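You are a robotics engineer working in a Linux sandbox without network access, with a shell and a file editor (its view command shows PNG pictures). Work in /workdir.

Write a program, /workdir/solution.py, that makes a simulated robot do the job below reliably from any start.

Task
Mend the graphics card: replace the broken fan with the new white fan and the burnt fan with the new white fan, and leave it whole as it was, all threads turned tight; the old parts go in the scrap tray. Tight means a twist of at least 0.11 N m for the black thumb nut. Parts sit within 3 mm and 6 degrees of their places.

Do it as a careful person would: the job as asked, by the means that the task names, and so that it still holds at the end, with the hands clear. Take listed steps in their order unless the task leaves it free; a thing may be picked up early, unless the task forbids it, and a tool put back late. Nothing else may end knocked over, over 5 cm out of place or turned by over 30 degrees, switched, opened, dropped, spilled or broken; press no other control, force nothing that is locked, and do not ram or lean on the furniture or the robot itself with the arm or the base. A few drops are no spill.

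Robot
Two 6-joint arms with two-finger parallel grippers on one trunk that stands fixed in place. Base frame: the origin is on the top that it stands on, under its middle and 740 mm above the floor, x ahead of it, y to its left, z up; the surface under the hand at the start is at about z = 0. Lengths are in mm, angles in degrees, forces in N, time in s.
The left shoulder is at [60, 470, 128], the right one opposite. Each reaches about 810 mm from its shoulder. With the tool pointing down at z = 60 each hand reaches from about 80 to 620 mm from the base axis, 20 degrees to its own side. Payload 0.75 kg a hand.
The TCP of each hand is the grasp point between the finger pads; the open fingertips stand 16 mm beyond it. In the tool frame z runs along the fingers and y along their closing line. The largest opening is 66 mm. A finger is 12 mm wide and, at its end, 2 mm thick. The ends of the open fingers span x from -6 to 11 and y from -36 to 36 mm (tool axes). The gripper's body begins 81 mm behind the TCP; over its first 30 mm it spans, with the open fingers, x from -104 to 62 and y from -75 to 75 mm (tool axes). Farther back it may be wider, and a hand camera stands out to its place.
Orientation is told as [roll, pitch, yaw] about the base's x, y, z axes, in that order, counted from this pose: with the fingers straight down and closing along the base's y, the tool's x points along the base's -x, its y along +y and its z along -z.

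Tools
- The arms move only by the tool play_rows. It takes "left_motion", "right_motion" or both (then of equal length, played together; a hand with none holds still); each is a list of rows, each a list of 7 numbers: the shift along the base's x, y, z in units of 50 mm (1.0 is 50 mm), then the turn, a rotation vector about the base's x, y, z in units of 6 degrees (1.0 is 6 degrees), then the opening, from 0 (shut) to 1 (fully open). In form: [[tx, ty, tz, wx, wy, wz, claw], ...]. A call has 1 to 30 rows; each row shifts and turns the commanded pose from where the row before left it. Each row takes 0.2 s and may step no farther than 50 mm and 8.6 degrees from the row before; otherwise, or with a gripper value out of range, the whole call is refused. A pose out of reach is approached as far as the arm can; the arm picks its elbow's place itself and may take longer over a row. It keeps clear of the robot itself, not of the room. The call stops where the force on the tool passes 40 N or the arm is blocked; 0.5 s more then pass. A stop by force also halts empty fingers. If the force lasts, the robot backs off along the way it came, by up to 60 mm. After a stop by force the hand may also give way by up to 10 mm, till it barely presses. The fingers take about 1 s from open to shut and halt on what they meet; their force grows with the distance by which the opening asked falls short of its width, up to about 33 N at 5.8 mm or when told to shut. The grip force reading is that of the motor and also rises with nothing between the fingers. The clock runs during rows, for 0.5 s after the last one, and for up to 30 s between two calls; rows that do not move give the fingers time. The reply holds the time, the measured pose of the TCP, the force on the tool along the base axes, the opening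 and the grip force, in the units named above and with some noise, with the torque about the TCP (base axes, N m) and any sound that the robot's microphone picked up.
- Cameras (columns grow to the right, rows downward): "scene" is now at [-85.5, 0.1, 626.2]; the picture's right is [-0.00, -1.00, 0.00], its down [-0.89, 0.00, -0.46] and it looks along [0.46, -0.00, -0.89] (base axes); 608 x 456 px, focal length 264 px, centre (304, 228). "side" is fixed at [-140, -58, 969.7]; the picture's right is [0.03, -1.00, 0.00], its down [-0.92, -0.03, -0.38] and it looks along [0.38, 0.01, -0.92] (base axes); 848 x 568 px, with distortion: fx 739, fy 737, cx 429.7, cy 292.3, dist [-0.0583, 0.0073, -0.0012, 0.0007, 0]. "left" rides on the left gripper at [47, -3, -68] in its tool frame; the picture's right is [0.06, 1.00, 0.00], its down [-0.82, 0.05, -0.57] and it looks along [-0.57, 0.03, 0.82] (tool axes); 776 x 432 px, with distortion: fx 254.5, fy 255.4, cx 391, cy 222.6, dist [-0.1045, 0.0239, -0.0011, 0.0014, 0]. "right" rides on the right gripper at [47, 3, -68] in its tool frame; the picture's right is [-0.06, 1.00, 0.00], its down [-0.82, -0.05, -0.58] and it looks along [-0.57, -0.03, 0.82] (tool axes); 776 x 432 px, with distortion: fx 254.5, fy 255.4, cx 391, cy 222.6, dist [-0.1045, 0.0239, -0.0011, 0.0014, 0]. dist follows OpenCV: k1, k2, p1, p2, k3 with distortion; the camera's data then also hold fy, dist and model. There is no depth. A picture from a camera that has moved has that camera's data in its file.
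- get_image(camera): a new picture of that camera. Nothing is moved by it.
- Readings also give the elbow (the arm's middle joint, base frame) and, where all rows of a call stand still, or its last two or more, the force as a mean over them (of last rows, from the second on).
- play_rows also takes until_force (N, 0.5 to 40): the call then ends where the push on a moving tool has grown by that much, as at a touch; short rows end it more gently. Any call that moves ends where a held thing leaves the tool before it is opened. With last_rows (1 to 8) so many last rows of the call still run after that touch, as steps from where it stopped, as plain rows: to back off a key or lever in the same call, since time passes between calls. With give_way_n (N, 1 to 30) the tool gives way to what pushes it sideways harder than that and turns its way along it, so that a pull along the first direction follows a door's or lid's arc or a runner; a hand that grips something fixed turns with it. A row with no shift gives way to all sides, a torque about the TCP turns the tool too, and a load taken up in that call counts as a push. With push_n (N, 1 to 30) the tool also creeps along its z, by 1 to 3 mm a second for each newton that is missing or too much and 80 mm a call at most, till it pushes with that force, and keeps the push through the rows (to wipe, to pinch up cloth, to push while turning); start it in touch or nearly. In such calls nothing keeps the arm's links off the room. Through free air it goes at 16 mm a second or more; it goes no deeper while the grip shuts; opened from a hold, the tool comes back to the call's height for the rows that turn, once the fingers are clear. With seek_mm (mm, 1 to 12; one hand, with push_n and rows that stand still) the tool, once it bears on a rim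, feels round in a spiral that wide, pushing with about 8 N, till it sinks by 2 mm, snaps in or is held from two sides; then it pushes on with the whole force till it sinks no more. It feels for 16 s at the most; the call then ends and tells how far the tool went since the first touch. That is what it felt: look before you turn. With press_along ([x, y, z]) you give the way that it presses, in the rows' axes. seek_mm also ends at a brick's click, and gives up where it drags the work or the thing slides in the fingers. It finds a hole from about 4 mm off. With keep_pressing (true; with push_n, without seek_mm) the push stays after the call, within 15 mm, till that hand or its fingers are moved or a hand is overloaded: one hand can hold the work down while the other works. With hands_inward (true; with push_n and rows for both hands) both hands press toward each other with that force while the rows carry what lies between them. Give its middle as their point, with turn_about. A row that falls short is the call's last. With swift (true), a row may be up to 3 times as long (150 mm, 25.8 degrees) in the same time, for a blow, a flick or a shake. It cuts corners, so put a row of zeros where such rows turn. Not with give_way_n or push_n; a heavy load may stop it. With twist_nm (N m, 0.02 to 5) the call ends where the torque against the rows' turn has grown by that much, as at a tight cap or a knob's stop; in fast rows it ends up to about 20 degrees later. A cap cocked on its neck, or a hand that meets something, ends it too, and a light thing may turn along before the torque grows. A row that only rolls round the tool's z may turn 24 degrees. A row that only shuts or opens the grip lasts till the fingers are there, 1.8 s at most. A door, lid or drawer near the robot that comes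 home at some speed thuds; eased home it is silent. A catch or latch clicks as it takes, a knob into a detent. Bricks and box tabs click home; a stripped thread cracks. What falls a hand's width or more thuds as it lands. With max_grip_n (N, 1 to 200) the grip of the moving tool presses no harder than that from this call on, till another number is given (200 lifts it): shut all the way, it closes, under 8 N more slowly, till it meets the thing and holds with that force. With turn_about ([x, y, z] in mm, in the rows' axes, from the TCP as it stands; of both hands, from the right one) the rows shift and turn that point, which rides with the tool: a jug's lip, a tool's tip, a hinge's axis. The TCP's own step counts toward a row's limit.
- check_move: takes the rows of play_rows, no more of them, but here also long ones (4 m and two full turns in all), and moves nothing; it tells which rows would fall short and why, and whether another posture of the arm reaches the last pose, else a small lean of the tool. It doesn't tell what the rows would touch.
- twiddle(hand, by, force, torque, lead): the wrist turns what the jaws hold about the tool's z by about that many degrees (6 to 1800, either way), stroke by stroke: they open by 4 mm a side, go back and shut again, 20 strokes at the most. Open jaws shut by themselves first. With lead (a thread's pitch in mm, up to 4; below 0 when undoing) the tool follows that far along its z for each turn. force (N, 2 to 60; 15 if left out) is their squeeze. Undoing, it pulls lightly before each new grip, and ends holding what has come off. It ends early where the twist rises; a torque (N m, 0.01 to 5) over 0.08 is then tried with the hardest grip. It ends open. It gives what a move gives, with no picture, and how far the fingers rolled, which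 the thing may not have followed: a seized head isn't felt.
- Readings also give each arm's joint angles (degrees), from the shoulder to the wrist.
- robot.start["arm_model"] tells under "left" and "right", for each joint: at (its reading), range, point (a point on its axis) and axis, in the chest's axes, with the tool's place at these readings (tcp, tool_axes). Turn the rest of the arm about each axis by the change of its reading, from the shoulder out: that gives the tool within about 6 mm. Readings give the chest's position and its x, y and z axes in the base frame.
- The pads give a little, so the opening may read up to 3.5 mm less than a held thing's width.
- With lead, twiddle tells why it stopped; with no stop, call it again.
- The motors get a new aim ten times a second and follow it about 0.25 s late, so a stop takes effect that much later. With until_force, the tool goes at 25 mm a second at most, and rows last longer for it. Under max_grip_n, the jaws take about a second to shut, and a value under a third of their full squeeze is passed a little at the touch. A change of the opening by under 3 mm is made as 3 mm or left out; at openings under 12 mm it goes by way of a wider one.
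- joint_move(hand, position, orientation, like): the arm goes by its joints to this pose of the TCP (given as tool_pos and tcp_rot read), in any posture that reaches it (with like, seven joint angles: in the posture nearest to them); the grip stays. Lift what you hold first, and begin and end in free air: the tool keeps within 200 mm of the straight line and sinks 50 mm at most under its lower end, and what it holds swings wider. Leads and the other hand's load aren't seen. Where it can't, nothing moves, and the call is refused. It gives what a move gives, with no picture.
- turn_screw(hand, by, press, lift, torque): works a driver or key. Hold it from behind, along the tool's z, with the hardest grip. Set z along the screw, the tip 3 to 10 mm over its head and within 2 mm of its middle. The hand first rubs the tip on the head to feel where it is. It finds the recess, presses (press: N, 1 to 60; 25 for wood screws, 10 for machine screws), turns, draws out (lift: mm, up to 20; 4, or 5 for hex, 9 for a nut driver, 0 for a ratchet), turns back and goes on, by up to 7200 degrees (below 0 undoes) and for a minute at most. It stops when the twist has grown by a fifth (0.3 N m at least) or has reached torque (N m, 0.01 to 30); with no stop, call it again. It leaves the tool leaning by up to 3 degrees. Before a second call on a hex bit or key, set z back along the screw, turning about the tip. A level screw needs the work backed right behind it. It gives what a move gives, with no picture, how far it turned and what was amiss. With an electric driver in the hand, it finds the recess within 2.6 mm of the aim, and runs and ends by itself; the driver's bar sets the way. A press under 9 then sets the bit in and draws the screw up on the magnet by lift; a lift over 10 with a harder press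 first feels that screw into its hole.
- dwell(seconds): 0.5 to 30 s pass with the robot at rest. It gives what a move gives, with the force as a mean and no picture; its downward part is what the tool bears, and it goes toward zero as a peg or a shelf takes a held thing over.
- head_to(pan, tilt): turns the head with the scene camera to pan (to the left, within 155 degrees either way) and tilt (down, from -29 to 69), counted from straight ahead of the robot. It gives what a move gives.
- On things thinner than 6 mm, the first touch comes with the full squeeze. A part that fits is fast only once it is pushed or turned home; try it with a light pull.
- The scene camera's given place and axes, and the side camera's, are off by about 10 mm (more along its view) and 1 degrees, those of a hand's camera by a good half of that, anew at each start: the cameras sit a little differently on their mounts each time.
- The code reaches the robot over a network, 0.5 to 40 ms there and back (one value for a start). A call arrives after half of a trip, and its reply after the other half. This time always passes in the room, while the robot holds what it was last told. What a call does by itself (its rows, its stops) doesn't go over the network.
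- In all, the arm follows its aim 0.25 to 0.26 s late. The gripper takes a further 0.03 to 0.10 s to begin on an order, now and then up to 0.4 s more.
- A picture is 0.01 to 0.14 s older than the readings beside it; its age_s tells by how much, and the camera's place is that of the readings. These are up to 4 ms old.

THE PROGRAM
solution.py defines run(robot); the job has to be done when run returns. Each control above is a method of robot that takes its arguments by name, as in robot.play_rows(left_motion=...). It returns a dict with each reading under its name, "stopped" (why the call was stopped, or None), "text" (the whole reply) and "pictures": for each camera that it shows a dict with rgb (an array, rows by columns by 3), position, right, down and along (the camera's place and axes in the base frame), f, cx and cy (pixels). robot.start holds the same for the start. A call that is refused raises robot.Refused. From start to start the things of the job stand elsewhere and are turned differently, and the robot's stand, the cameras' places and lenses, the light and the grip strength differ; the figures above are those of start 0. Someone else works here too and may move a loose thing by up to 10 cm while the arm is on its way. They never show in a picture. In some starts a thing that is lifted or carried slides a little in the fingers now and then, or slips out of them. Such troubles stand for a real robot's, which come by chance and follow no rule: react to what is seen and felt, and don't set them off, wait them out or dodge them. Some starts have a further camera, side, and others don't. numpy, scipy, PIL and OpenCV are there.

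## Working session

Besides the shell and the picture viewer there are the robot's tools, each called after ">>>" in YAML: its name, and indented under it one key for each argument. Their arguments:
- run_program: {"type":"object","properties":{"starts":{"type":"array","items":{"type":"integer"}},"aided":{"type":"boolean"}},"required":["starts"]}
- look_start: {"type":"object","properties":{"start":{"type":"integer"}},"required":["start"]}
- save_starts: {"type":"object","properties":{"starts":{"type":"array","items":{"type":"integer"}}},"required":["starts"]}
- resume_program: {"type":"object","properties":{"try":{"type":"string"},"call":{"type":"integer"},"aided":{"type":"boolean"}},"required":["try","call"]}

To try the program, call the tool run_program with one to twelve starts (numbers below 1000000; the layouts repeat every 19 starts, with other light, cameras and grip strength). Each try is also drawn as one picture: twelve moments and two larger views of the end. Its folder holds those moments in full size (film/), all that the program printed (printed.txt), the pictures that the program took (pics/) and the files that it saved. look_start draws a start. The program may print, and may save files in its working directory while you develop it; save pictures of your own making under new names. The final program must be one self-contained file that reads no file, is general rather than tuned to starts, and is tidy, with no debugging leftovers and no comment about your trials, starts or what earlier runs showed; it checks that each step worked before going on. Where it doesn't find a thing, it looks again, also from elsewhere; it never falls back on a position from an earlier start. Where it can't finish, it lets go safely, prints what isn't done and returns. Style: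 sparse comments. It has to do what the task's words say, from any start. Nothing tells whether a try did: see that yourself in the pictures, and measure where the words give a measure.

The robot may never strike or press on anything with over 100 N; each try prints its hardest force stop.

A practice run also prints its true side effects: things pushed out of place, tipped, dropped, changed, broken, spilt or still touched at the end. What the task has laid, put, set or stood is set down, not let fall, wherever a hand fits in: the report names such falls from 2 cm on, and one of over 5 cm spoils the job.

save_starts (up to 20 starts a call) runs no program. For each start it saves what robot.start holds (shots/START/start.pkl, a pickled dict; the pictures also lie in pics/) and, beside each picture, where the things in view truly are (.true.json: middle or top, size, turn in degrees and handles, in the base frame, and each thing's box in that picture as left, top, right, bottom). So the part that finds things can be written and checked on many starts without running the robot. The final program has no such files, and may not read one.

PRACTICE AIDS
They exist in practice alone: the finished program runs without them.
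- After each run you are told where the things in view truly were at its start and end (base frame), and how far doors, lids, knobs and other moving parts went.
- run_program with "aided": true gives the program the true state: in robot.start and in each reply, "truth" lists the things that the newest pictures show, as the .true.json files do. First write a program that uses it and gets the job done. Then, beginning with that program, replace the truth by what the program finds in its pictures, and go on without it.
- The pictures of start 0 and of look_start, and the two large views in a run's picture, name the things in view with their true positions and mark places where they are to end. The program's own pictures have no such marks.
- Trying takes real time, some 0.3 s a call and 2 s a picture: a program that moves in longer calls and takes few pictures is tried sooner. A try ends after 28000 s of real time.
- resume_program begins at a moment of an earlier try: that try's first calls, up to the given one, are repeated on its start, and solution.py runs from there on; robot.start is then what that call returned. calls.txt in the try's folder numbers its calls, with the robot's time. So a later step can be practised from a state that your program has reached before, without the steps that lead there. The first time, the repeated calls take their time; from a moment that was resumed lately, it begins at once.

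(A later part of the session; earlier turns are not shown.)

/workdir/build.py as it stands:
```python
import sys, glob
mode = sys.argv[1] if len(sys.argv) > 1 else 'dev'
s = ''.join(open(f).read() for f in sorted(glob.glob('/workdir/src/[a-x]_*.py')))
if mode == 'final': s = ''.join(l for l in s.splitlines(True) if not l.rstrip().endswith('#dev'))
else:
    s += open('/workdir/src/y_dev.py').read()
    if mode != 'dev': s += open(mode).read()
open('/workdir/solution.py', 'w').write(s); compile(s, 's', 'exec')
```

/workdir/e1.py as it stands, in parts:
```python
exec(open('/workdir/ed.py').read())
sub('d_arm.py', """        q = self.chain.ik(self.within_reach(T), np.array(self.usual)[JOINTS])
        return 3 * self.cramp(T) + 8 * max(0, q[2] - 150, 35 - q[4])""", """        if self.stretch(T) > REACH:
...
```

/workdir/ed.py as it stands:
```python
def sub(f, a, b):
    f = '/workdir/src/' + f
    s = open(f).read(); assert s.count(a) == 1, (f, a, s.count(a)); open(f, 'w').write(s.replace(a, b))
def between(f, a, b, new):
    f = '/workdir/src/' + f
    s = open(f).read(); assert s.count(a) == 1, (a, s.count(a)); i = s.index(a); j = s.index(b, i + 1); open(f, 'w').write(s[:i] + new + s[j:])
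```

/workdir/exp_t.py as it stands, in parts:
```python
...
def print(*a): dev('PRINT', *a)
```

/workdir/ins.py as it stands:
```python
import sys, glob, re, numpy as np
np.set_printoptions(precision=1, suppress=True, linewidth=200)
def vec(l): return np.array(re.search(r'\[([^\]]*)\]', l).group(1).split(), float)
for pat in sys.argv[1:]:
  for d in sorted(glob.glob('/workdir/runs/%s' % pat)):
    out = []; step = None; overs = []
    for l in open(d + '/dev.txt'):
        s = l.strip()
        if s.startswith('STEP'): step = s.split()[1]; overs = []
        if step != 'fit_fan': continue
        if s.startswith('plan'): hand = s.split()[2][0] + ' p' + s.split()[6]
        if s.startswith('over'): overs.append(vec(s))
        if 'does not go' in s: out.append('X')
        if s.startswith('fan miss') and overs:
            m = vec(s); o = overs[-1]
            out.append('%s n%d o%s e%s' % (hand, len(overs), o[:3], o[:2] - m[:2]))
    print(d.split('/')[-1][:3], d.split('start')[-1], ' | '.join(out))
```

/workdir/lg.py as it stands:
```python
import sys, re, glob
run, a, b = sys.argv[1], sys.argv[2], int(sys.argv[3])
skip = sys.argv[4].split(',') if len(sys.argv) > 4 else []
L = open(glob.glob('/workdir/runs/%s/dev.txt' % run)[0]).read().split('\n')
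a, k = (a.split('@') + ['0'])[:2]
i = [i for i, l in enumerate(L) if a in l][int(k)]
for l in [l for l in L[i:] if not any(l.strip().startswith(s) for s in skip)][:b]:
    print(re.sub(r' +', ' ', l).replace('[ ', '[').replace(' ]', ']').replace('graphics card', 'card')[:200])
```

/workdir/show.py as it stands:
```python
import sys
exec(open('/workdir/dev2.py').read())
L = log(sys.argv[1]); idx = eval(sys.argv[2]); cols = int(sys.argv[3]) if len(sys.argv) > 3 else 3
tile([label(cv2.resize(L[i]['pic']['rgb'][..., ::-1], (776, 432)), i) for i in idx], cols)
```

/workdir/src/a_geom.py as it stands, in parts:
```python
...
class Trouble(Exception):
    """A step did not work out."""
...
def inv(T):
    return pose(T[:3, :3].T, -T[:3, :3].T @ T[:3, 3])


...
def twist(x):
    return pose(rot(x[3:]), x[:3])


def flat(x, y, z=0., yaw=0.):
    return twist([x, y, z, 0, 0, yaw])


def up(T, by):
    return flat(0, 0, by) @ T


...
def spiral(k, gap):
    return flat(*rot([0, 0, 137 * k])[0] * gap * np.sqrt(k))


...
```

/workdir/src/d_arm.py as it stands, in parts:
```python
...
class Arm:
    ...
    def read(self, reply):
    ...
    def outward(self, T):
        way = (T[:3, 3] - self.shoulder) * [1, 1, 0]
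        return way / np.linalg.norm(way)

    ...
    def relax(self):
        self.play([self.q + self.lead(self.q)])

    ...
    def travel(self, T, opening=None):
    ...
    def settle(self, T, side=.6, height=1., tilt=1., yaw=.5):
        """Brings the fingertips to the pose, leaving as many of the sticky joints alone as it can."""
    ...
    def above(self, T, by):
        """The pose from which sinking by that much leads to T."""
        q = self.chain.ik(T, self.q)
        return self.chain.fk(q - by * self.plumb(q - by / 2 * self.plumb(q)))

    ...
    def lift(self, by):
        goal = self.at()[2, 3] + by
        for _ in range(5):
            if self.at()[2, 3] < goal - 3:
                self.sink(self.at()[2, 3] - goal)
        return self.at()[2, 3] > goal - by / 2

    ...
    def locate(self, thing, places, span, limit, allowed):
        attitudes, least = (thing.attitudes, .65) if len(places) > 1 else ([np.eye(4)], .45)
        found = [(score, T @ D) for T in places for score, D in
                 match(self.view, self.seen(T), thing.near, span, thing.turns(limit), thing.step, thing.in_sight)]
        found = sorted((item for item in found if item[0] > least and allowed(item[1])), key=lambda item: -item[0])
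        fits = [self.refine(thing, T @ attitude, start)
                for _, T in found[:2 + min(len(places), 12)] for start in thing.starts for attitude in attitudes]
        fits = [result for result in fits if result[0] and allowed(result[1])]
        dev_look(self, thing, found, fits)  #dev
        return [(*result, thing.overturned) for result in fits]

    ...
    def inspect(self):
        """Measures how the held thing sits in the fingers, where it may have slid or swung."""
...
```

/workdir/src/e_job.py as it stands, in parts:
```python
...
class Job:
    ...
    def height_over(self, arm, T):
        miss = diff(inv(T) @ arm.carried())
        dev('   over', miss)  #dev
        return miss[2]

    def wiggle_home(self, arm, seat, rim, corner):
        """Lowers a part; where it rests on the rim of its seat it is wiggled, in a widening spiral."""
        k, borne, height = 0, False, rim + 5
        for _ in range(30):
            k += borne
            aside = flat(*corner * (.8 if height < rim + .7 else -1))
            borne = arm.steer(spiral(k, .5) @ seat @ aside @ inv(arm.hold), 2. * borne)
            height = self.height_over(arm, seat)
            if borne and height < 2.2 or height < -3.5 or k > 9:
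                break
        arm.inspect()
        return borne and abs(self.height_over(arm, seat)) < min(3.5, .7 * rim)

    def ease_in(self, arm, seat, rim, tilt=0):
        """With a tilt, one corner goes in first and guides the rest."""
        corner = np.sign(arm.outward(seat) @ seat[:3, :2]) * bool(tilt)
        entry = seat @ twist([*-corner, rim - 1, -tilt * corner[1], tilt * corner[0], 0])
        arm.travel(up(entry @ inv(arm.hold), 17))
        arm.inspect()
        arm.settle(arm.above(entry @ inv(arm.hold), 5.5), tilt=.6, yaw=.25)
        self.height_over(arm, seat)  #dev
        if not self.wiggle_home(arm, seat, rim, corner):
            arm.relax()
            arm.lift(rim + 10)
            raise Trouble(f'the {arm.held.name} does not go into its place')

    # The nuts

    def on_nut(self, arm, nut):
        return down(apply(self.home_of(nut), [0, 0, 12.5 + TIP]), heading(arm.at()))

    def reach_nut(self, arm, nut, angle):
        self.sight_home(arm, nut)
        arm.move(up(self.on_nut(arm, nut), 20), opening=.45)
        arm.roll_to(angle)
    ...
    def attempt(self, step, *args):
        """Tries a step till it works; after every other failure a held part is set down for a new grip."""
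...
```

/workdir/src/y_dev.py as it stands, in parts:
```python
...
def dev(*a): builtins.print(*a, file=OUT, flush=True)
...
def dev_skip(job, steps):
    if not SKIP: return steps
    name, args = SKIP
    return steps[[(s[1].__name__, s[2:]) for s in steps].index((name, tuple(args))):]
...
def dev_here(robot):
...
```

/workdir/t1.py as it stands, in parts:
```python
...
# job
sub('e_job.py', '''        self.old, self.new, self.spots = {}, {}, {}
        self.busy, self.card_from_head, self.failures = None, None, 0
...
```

```bash
cd /workdir && cp -r src src_077 && cat > /tmp/e.py <<'EOF'
exec(open('/workdir/ed.py').read())
between('e_job.py', "    def ease_in(self", "    # The nuts", '''    def ease_in(self, arm, seat, rim, tilt=0):
        """With a tilt, one corner goes in first and guides the rest. Further tries aim a little aside."""
        corner = np.sign(arm.outward(seat) @ seat[:3, :2]) * bool(tilt)
        entry = twist([*-corner, rim - 1, -tilt * corner[1], tilt * corner[0], 0])
        arm.travel(up(seat @ entry @ inv(arm.hold), 17))
        arm.inspect()
        for aim in (seat, seat @ flat(*1.2 * corner), spiral(self.failures + 2, .9) @ seat):
            arm.settle(arm.above(aim @ entry @ inv(arm.hold), 5.5), tilt=.6, yaw=.25)
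            self.height_over(arm, aim)  #dev
            if self.wiggle_home(arm, aim, rim, corner):
                return
            dev('PRINT on the rim')  #dev
            arm.relax()
            arm.lift(rim + 10)
        raise Trouble(f'the {arm.held.name} does not go into its place')

''')
sub('e_job.py', "(.8 if height < rim + .7 else -1)", "(.8 if height < rim + .7 + 1.3 * borne else -1)")
EOF
python3 /tmp/e.py && cat > exp_u.py <<'EOF'

def main(robot):
    job = dev_here(robot)
    steps = dev_skip(job, list(job.steps()))
    for s in steps[:N]:
        if not job.attempt(*s[1:]): builtins.print('GAVE UP'); break
    job.attempt(job.leave)
N = 3
EOF
python3 build.py exp_u.py; grep -A1 "STEP fit_fan" runs/077_start206/dev.txt | head -4; python3 lg.py 077_start57 'STEP take_off_shroud' 16 call | cut -c1-170;  python3 lg.py 077_start56 'STEP put_on_shroud' 90 call,over,settle | cut -c1-170 | grep -B12 -A8 "PRINT" | head -60
```

```text
STEP fit_fan broken t 325.8
   call 241
--
STEP fit_fan broken t 381.4
STEP take_off_shroud t 287.7
 plan 3 right yaw 180 pitch 0 [-3. 0.]
 look #29 right card [(0.89, [2.0, -0.0, 0.0, 0.0])] [(149, 1.0, 0.1)] off [0.3 0.1 0.4 -0.5 1.5 -2.7] T [232.9 -37.6 -0. -85.1 0.]
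 plan 3 right yaw 180 pitch 0 [-3. 0.]
 look #30 right card [(0.89, [2.0, 0.0, 0.0, 0.0])] [(148, 1.0, 0.1)] off [0.3 0.1 0.3 -0.5 1.6 -2.7] T [233.3 -37.9 -0. -85. 0.]
 settle 3 [0.25 -0.65 -0.66 -0.3 0.37 -0.25]
PRINT take_off_shroud: the fingers meet something beside the shroud
STEP take_off_shroud t 298.2
 plan 3 right yaw 180 pitch 0 [-3. 0.]
 look #31 right card [(0.9, [2.0, 0.0, 0.0, 0.0])] [(153, 1.0, 0.1)] off [0.3 0.1 0.5 -0.5 1.5 -2.7] T [232.9 -38. -0. -85. 0.]
 plan 3 right yaw 180 pitch 0 [-3. 0.]
 look #32 right card [(0.9, [2.0, 0.0, 0.0, 0.0])] [(152, 1.0, 0.1)] off [0.3 0.1 0.3 -0.5 1.7 -2.7] T [233.1 -38. -0. -85. 0.]
 settle 2 [-0.3 -0.91 -0.5 0.58 0.55 -0.38]
 settle 1 [0.05 -0.49 -0.45 0.43 -0.01 -0.08]
 inspect shroud [0] 132 1.0 [-0.17 -0.01 0.05 -0.18 -0.13 0.09]
 put shroud [-0.74 0.44 4.47 0.24 0.09 0.42]
STEP put_on_shroud t 474.3
 plan 0 right yaw 180 pitch 0 [-3. 0.]
 look #62 right card [(0.95, [-1.0, -2.0, 0.0, 0.0])] [(111, 0.96, 0.1)] off [0.7 -0.2 0.4 -1. -0.2 1.7] T [265.9 -96.4 0. -92.8 0.]
 look #63 right card [(0.96, [0.0, 1.0, 0.0, 0.0])] [(108, 0.93, 0.1)] off [0.8 -0.2 0.4 -1. -0.3 1.7] T [266.3 -96.5 0. -92.8 0.]
 look #64 right shroud [(0.92, [2.0, -2.0, 0.0, 0.0])] [(148, 1.0, 0.1)] off [0.8 -0.3 0.4 -1.1 -0.5 1.7] T [123.8 -129.6 0.4 -99.9 0.1]
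 plan 0 right yaw 180 pitch 0 [-3. 0.]
 look #65 right shroud [(0.91, [2.0, 0.0, 0.0, 0.0])] [(146, 1.0, 0.1)] off [0.9 -0.2 0.3 -1.1 -0.5 1.6] T [123.8 -129.6 0.4 -99.8 0.1]
 TEXT 499.8 stopped in row 6 (right hand): the held thing left the tool; the commanded pose is now the measured one
PRINT put_on_shroud: the shroud slipped out of the fingers
STEP put_on_shroud t 504.0
 look #66 right shroud OVERTrue [(0.92, [-2.0, -0.0, 0.0, 0.0]), (0.83, [4.0, -0.0, 12.0, 0.0])] [(151, 0.96, 0.2), (152, 0.95, 0.2)] off [0.9 -0.2 0.3 -1.1 -0.5 1.6] T [
 look #66 right shroud [(0.92, [-2.0, -0.0, 0.0, 0.0]), (0.83, [4.0, -0.0, 12.0, 0.0])] [(150, 1.0, 0.2), (150, 1.0, 0.2)] off [0.9 -0.2 0.4 -1.1 -0.7 1.6] T [124.1 -128.
 plan 0 right yaw 180 pitch 0 [-3. 0.]
 plan 0 right yaw 180 pitch 0 [-3. 0.]
 plan 0 right yaw 180 pitch 0 [-3. 0.]
 plan 0 right yaw 180 pitch 0 [-3. 0.]
 look #67 right shroud [(0.91, [2.0, 0.0, 0.0, 0.0])] [(144, 1.0, 0.1)] off [1. -0.2 0.3 -1.1 -0.6 1.6] T [124.3 -128.6 0.3 -99.6 0.1]
--
 candidates card [(0.76, [268.0, -97.0])]
 FELL SHORT [-0.22 -0.02 -1.53 -0.21 1.03 -0.29]
 NOT SEEN look #80 left card [] []
 NOT SEEN look #80 left card [] []
 candidates card [(0.73, [268.0, -93.0]), (0.13, [136.0, -199.0])]
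 FELL SHORT [0.17 -2.03 1.39 0. -1.04 -0.16]
 NOT SEEN look #82 left card [] []
 NOT SEEN look #82 left card [] []
 NOT SEEN look #83 left card [(0.48, [-10.0, 26.0, 0.0, 14.0])] [(28, 0.25, 0.2)]
 NOT SEEN look #83 left card [] []
 NOT SEEN look #84 left card [] []
 NOT SEEN look #84 left card [] []
PRINT put_on_nut: the card is not to be seen
STEP put_on_nut thumb nut t 617.6
 look #85 left card [(0.8, [0.0, 0.0, 0.0, 2.0])] [(79, 1.0, 0.2)] off [-0.6 -0. 0.1 2.6 -0.4 -1.1] T [267.7 -96.2 0. -92.4 0.]
 NOT SEEN look #86 left card [] []
 NOT SEEN look #86 left card [] []
 candidates card [(0.71, [268.0, -96.0])]
 NOT SEEN look #88 left card [] []
 NOT SEEN look #88 left card [] []
 candidates card [(0.76, [272.0, -88.0]), (0.13, [135.0, -195.0])]
```

```bash
cd /workdir && python3 lg.py 077_start56 'STEP put_on_nut' 60 call,over,settle | cut -c1-170 | head -52 | uniq; python3 show.py 077_start56 '[77,78,80,85,86,90]' 2
```

```text
STEP put_on_nut thumb nut t 573.8
 plan 0 left yaw 0 pitch 0 [0. 0.]
 FELL SHORT [-0.16 -0.1 -2.43 -0.06 1.2 -0.47]
 look #75 left thumb nut [(1.0, [-3.0, 3.0, 0.0, 0.0])] [(37, 0.66, 0.4), (37, 0.66, 0.4)] off [-0.6 0. 0.6 2.7 -0.4 -1.1] T [160.1 37.4 0.7 -77. 0.]
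 plan 0 left yaw 0 pitch 0 [0. 0.]
 look #76 left thumb nut [(0.91, [-4.0, 1.0, 0.0, 0.0])] [(48, 0.8, 0.3), (48, 0.8, 0.3)] off [-0.7 0.2 0.5 3.1 -0.1 -1.2] T [158.8 39.2 0.7 -77. 0.]
 look #77 left card [(0.8, [-0.0, 2.0, 0.0, 0.0])] [(80, 1.0, 0.2)] off [-0.5 0. 0.1 2.6 -0.4 -1.1] T [267.9 -96.8 0. -92.3 0.]
 NOT SEEN look #78 left card [] []
 candidates card [(0.76, [268.0, -97.0])]
 FELL SHORT [-0.22 -0.02 -1.53 -0.21 1.03 -0.29]
 NOT SEEN look #80 left card [] []
 candidates card [(0.73, [268.0, -93.0]), (0.13, [136.0, -199.0])]
 FELL SHORT [0.17 -2.03 1.39 0. -1.04 -0.16]
 NOT SEEN look #82 left card [] []
 NOT SEEN look #83 left card [(0.48, [-10.0, 26.0, 0.0, 14.0])] [(28, 0.25, 0.2)]
 NOT SEEN look #83 left card [] []
 NOT SEEN look #84 left card [] []
PRINT put_on_nut: the card is not to be seen
STEP put_on_nut thumb nut t 617.6
 look #85 left card [(0.8, [0.0, 0.0, 0.0, 2.0])] [(79, 1.0, 0.2)] off [-0.6 -0. 0.1 2.6 -0.4 -1.1] T [267.7 -96.2 0. -92.4 0.]
 NOT SEEN look #86 left card [] []
 candidates card [(0.71, [268.0, -96.0])]
 NOT SEEN look #88 left card [] []
 candidates card [(0.76, [272.0, -88.0]), (0.13, [135.0, -195.0])]
 NOT SEEN look #90 left card [] []
 look #91 left card [(0.49, [-8.0, 16.0, 0.0, 4.0])] [(98, 0.9, 0.1)] off [-0.7 0. 0.1 2.8 -0.4 -1.1] T [268.9 -96.4 0. -92.3 0.]
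 inspect thumb nut [0] 21 0.78 [-1.48 0.19 1.49 -0.02 -0.08 -0.]
 pull -0.02 9.0 -5
 pulled -0.1 -0.01
 follow 0.09
 follow -0.4
 follow 0.73
 follow -0.04
 follow 0.34
 follow -0.17
 follow 0.04
 follow -0.02
 follow 0.18
 follow 0.05
 follow -0.18
 follow 0.01
 follow 0.02
 follow -0.38
 twist 2180 0.16 0.1
 twist 2184 0.26 0.1
```

View /workdir/v/a.png

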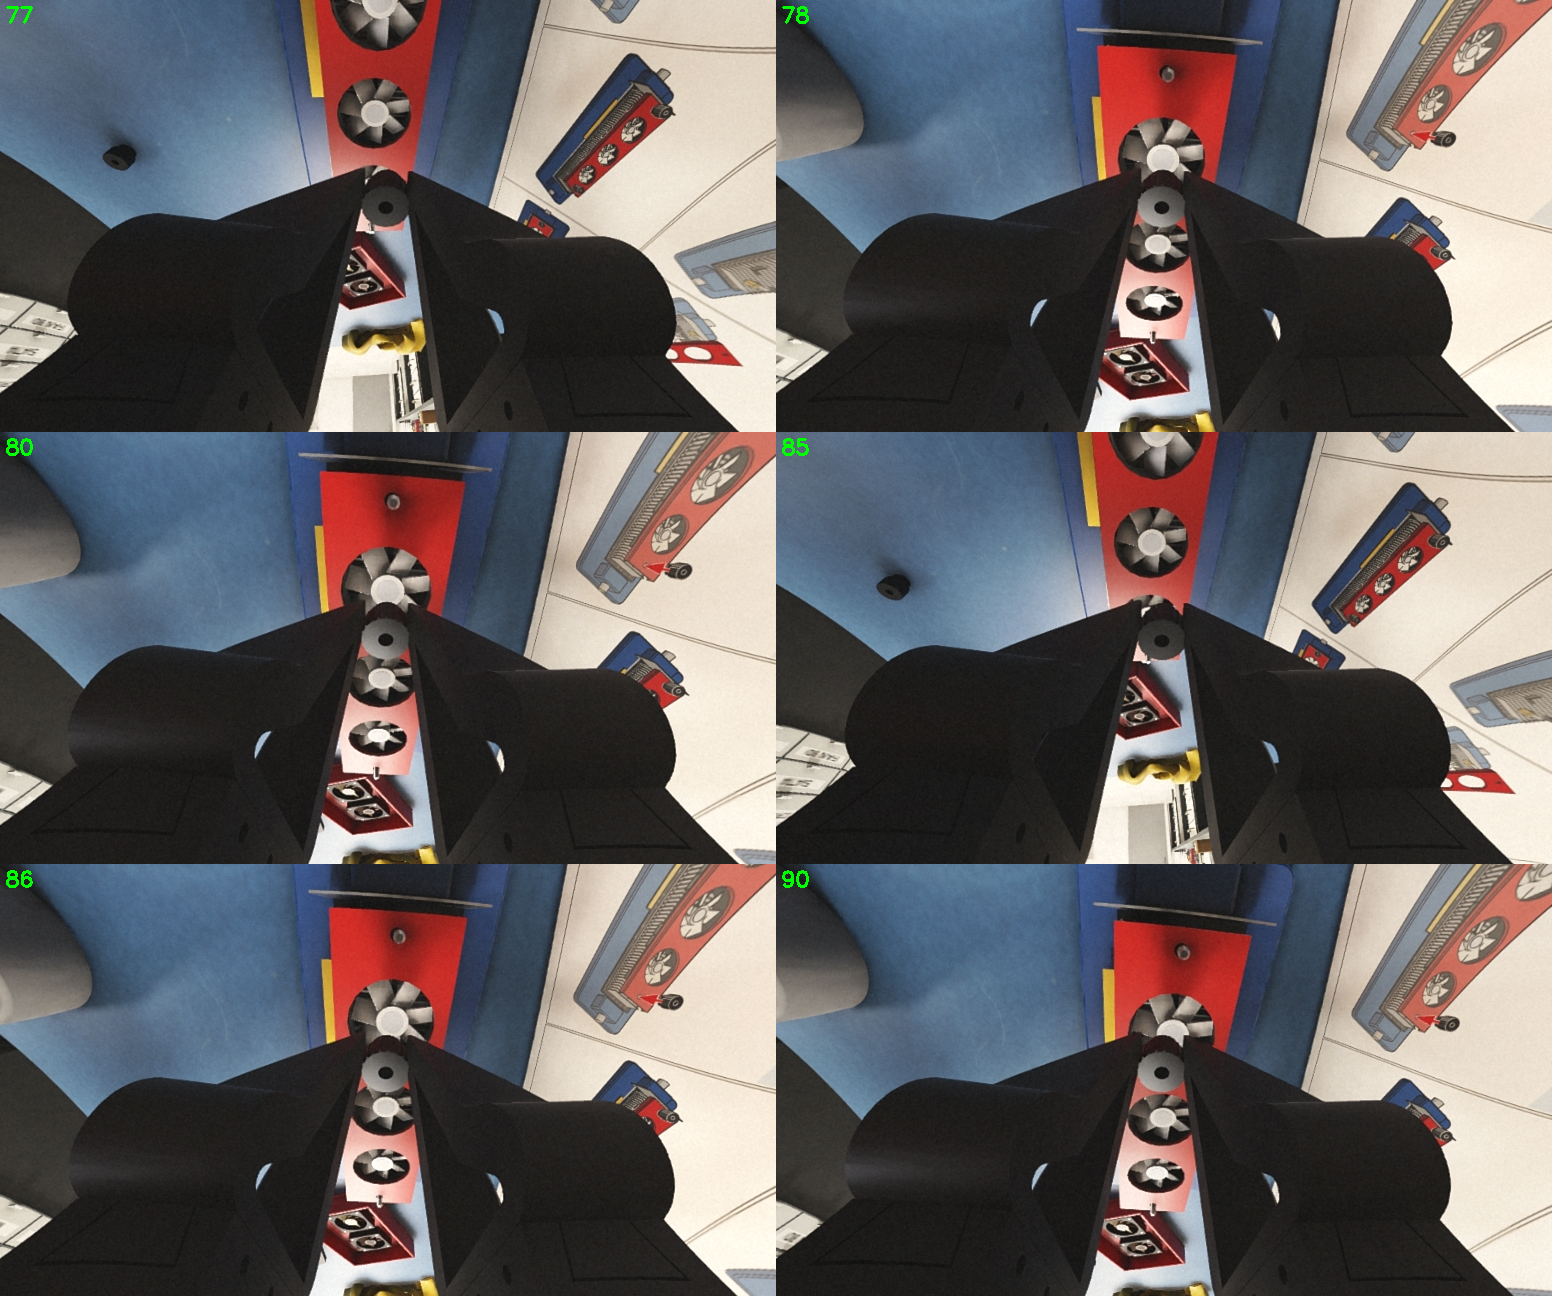

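>>> resume_program:
  try: "077_start206"
  call: 241
  aided: true

```text
start 206: the program ran to its end; ended at 492 s after 123 calls; force stops 0; side effects: none; picture: runs/078_start206/film.png
truly, at the start (base frame, mm): clamped graphics card middle [241.0, -88.0, 36.0], turned -88.0 degrees; white fan middle [252.0, 239.0, 10.0], turned -107.0 degrees; white fan middle [241.0, -88.0, 54.0], turned -88.0 degrees; white fan middle [227.0, 159.0, 10.0], turned -107.0 degrees; red shroud middle [241.0, -88.0, 59.0], turned -88.0 degrees; black thumb nut middle [238.0, 11.0, 72.0], turned -88.0 degrees; black thumb nut middle [244.0, -187.0, 72.0], turned -88.0 degrees; broken fan middle [239.0, -30.0, 54.0], turned -88.0 degrees; burnt fan middle [243.0, -146.0, 54.0], turned -88.0 degrees; vga scrap top [223.0, -379.0, 4.0], turned -67.0 degrees; orange staff t-shirt middle [327.0, 597.0, 48.0], its own corners (two of the hem, then the upper outer ends) [[336.0, 503.0, 8.0], [308.0, 607.0, 6.0], [457.0, 517.0, 16.0], [268.0, 528.0, 5.0]], the middle of its top edge [360.0, 708.0, 8.0], 12% lying open; wash basket middle [350.0, 605.0, 35.0], turned -90.0 degrees; scrap tray middle [223.0, -379.0, 14.0], turned -67.0 degrees; spares tray middle [239.0, 199.0, 6.0], turned -107.0 degrees; graphics card leaflet middle [478.0, -69.0, 133.0], turned -89.0 degrees
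truly, at the end (base frame, mm): clamped graphics card middle [241.0, -88.0, 36.0], turned -88.0 degrees; white fan middle [239.0, -31.0, 54.0], turned -89.0 degrees; white fan middle [241.0, -88.0, 54.0], turned -88.0 degrees; white fan middle [243.0, -146.0, 54.0], turned -88.0 degrees; red shroud middle [116.0, -158.0, 5.0], turned -89.0 degrees; black thumb nut middle [129.0, 67.0, 9.0], turned -42.0 degrees; black thumb nut middle [29.0, -185.0, 9.0], turned 43.0 degrees; broken fan middle [207.0, -340.0, 10.0], turned -67.0 degrees; burnt fan middle [238.0, -413.0, 10.0], turned 114.0 degrees; vga scrap top [223.0, -379.0, 4.0], turned -67.0 degrees; scrap tray middle [223.0, -379.0, 14.0], turned -67.0 degrees; orange staff t-shirt middle [327.0, 597.0, 48.0], its own corners (two of the hem, then the upper outer ends) [[336.0, 503.0, 8.0], [308.0, 607.0, 6.0], [457.0, 517.0, 16.0], [268.0, 528.0, 5.0]], the middle of its top edge [360.0, 708.0, 8.0], 12% lying open; wash basket middle [350.0, 605.0, 35.0], turned -90.0 degrees; yellow cloth middle [293.0, -687.0, 18.0], its own corners [[178.0, -702.0, 2.0], [280.0, -682.0, 1.0], [345.0, -609.0, 6.0], [255.0, -739.0, 2.0]], 22% lying open; spares tray middle [239.0, 199.0, 6.0], turned -107.0 degrees; graphics card leaflet middle [478.0, -69.0, 133.0], turned -89.0 degrees
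```

```bash
cd /workdir && cat > /tmp/e.py <<'EOF'
exec(open('/workdir/ed.py').read())
sub('d_arm.py', """key=lambda item: -item[0])
        fits = [self.refine""", """key=lambda item: -item[0])
        if not found and thing is self.subject and not thing.fallen:
            found = [(0, places[0])]
        fits = [self.refine""")
EOF
python3 /tmp/e.py; python3 ins.py '078*'; grep PRINT runs/078*/dev.txt; sed -i 's/^N = 3/N = 2/' exp_u.py; python3 build.py exp_u.py; grep -A1 "STEP put_on_nut" runs/077_start56/dev.txt | head -2
```

```text
078 206 l p0 n9 o[0.6 0.1 1.6] e[0.5 0.2] | r p24 n12 o[0.3 1.7 1.5] e[0.7 1.5]
STEP put_on_nut thumb nut t 573.8
   call 433
```

>>> resume_program:
  try: "077_start56"
  call: 433
  aided: true

```text
start 56: the program ran to its end; ended at 838 s after 223 calls; force stops 0; side effects: none; picture: runs/079_start56/film.png
truly, at the start (base frame, mm): clamped graphics card middle [269.0, -95.0, 36.0], turned -92.0 degrees; white fan middle [187.0, 279.0, 10.0], turned -92.0 degrees; white fan middle [269.0, -95.0, 54.0], turned -92.0 degrees; white fan middle [184.0, 195.0, 10.0], turned -92.0 degrees; red shroud middle [269.0, -95.0, 59.0], turned -92.0 degrees; black thumb nut middle [273.0, 4.0, 72.0], turned -92.0 degrees; black thumb nut middle [265.0, -194.0, 72.0], turned -92.0 degrees; broken fan middle [272.0, -37.0, 54.0], turned -92.0 degrees; burnt fan middle [267.0, -153.0, 54.0], turned -92.0 degrees; vga scrap top [235.0, -373.0, 4.0], turned -66.0 degrees; orange staff t-shirt middle [327.0, 597.0, 48.0], its own corners (two of the hem, then the upper outer ends) [[336.0, 503.0, 8.0], [308.0, 607.0, 6.0], [457.0, 517.0, 16.0], [268.0, 528.0, 5.0]], the middle of its top edge [360.0, 708.0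, 8.0], 12% lying open; wash basket middle [350.0, 605.0, 35.0], turned -90.0 degrees; scrap tray middle [235.0, -373.0, 14.0], turned -66.0 degrees; yellow cloth middle [293.0, -687.0, 18.0], its own corners [[178.0, -702.0, 2.0], [280.0, -682.0, 1.0], [345.0, -609.0, 6.0], [255.0, -739.0, 2.0]], 22% lying open; graphics card leaflet middle [488.0, -105.0, 133.0], turned -82.0 degrees; spares tray middle [186.0, 237.0, 6.0], turned -92.0 degrees
truly, at the end (base frame, mm): clamped graphics card middle [269.0, -95.0, 36.0], turned -92.0 degrees; white fan middle [272.0, -37.0, 54.0], turned -93.0 degrees; white fan middle [269.0, -95.0, 54.0], turned -92.0 degrees; white fan middle [267.0, -153.0, 54.0], turned -92.0 degrees; red shroud middle [269.0, -94.0, 59.0], turned -92.0 degrees; black thumb nut middle [273.0, 4.0, 72.0], turned -66.0 degrees; black thumb nut middle [265.0, -194.0, 72.0], turned 14.0 degrees; broken fan middle [223.0, -340.0, 10.0], turned -66.0 degrees; burnt fan middle [249.0, -404.0, 10.0], turned 115.0 degrees; vga scrap top [235.0, -373.0, 4.0], turned -66.0 degrees; scrap tray middle [235.0, -373.0, 14.0], turned -66.0 degrees; orange staff t-shirt middle [327.0, 597.0, 48.0], its own corners (two of the hem, then the upper outer ends) [[336.0, 503.0, 8.0], [308.0, 607.0, 6.0], [457.0, 517.0, 16.0], [268.0, 528.0, 5.0]], the middle of its top edge [360.0, 708.0, 8.0], 12% lying open; wash basket middle [350.0, 605.0, 35.0], turned -90.0 degrees; yellow cloth middle [293.0, -687.0, 18.0], its own corners [[178.0, -702.0, 2.0], [280.0, -682.0, 1.0], [345.0, -609.0, 6.0], [255.0, -739.0, 2.0]], 22% lying open; spares tray middle [181.0, 237.0, 6.0], turned -94.0 degrees; graphics card leaflet middle [488.0, -105.0, 133.0], turned -82.0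 degrees
```

```bash
cd /workdir && python3 lg.py '079*' 'STEP put_on_nut' 70 call,settle,follow | cut -c1-170 | uniq; grep -c "FELL SHORT" runs/077*/dev.txt
```

```text
STEP put_on_nut thumb nut t 573.8
 plan 0 left yaw 0 pitch 0 [0. 0.]
 FELL SHORT [-0.22 -0.07 -2.44 -0.06 1.18 -0.53]
 look #0 left thumb nut [(1.02, [-3.0, 3.0, 0.0, 0.0])] [(43, 0.77, 0.4), (40, 0.71, 0.4)] off [-0.6 0.2 0.9 2.9 -0.7 -1.2] T [159.3 38.8 1.2 -77. 0.]
 plan 0 left yaw 0 pitch 0 [0. 0.]
 look #1 left thumb nut [(0.94, [-5.0, 1.0, 0.0, 0.0])] [(54, 0.89, 0.3), (53, 0.88, 0.3)] off [-0.7 0.1 0.7 3.5 -0.6 -1.2] T [157.9 38.6 1.3 -77. 0.]
 look #2 left card [(0.8, [-0.0, 2.0, 0.0, 0.0])] [(79, 1.0, 0.2)] off [-0.5 0. 0.1 2.6 -0.5 -1.1] T [268. -97. 0. -92.4 0.]
 look #3 left card [(0.0, [0.0, 0.0, 0.0, 0.0])] [(98, 0.9, 0.1)] off [-0.5 -0. 0.2 2.5 -0.5 -1.1] T [268.3 -97.1 0. -92.4 0.]
 inspect thumb nut [0] 21 0.84 [-2.83 0.19 2.69 -0.02 -0.14 0.]
 over [0.09 0.05 6.34 -0.23 0.09 0.3]
 over [-0.63 0.23 1.3 -0.43 0.58 0.11]
 pull -0.02 9.0 -10
 pulled -0.1 -0.04
 twist 2180 0.16 0.1
 twist 2184 0.23 0.11
STEP put_on_nut thumb nut t 702.9
 plan 0 right yaw 0 pitch 0 [0. 0.]
 look #7 right thumb nut [(1.22, [2.0, 0.0, 0.0, 0.0])] [(54, 0.96, 0.3), (54, 0.96, 0.3)] off [0.8 -0.2 0.5 -1.2 -0.4 1.7] T [36.4 -154. 0.3 94.4 0.]
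 plan 0 right yaw 0 pitch 0 [0. 0.]
 look #8 right thumb nut [(1.41, [2.0, -1.0, 0.0, 0.0])] [(59, 1.0, 0.3), (59, 1.0, 0.3)] off [0.8 -0.1 0.4 -1.2 -0.2 1.7] T [36.8 -155.1 0.6 94.4 0.]
 look #9 right card [(0.8, [0.0, -2.0, 0.0, 0.0])] [(80, 1.0, 0.2)] off [0.7 -0.1 0.5 -1. -0.8 1.7] T [266.5 -94.7 0. -92.6 0.]
 look #10 right card [(0.84, [2.0, 0.0, 0.0, 0.0])] [(109, 1.0, 0.1)] off [0.8 -0.1 0.4 -1.2 -0.8 1.6] T [267.5 -94.8 0. -92.4 0.]
 inspect thumb nut [0] 23 0.88 [-1. 0.02 1.37 0. -0.07 -0.]
 over [0.15 -0.26 6.55 -0.89 0.15 -0.08]
 over [-0.58 -0.52 -0.07 -0.3 0.97 0.52]
 pull 0.02 6.0 -4
 pulled 0.09 -0.01
 twist 2120 0.12 0.09
 twist 2124 0.12 0.09
 twist 2128 0.18 0.1
 twist 2132 0.25 0.1
STEP leave t 835.5

runs/077_start200/dev.txt:1
runs/077_start203/dev.txt:0
runs/077_start205/dev.txt:2
runs/077_start206/dev.txt:1
runs/077_start209/dev.txt:1
runs/077_start54/dev.txt:2
runs/077_start55/dev.txt:0
runs/077_start56/dev.txt:5
runs/077_start57/dev.txt:1
runs/077_start58/dev.txt:1
runs/077_start59/dev.txt:0
runs/077_start60/dev.txt:0
```

```bash
cd /workdir && python3 build.py
```

```text
(no output)
```

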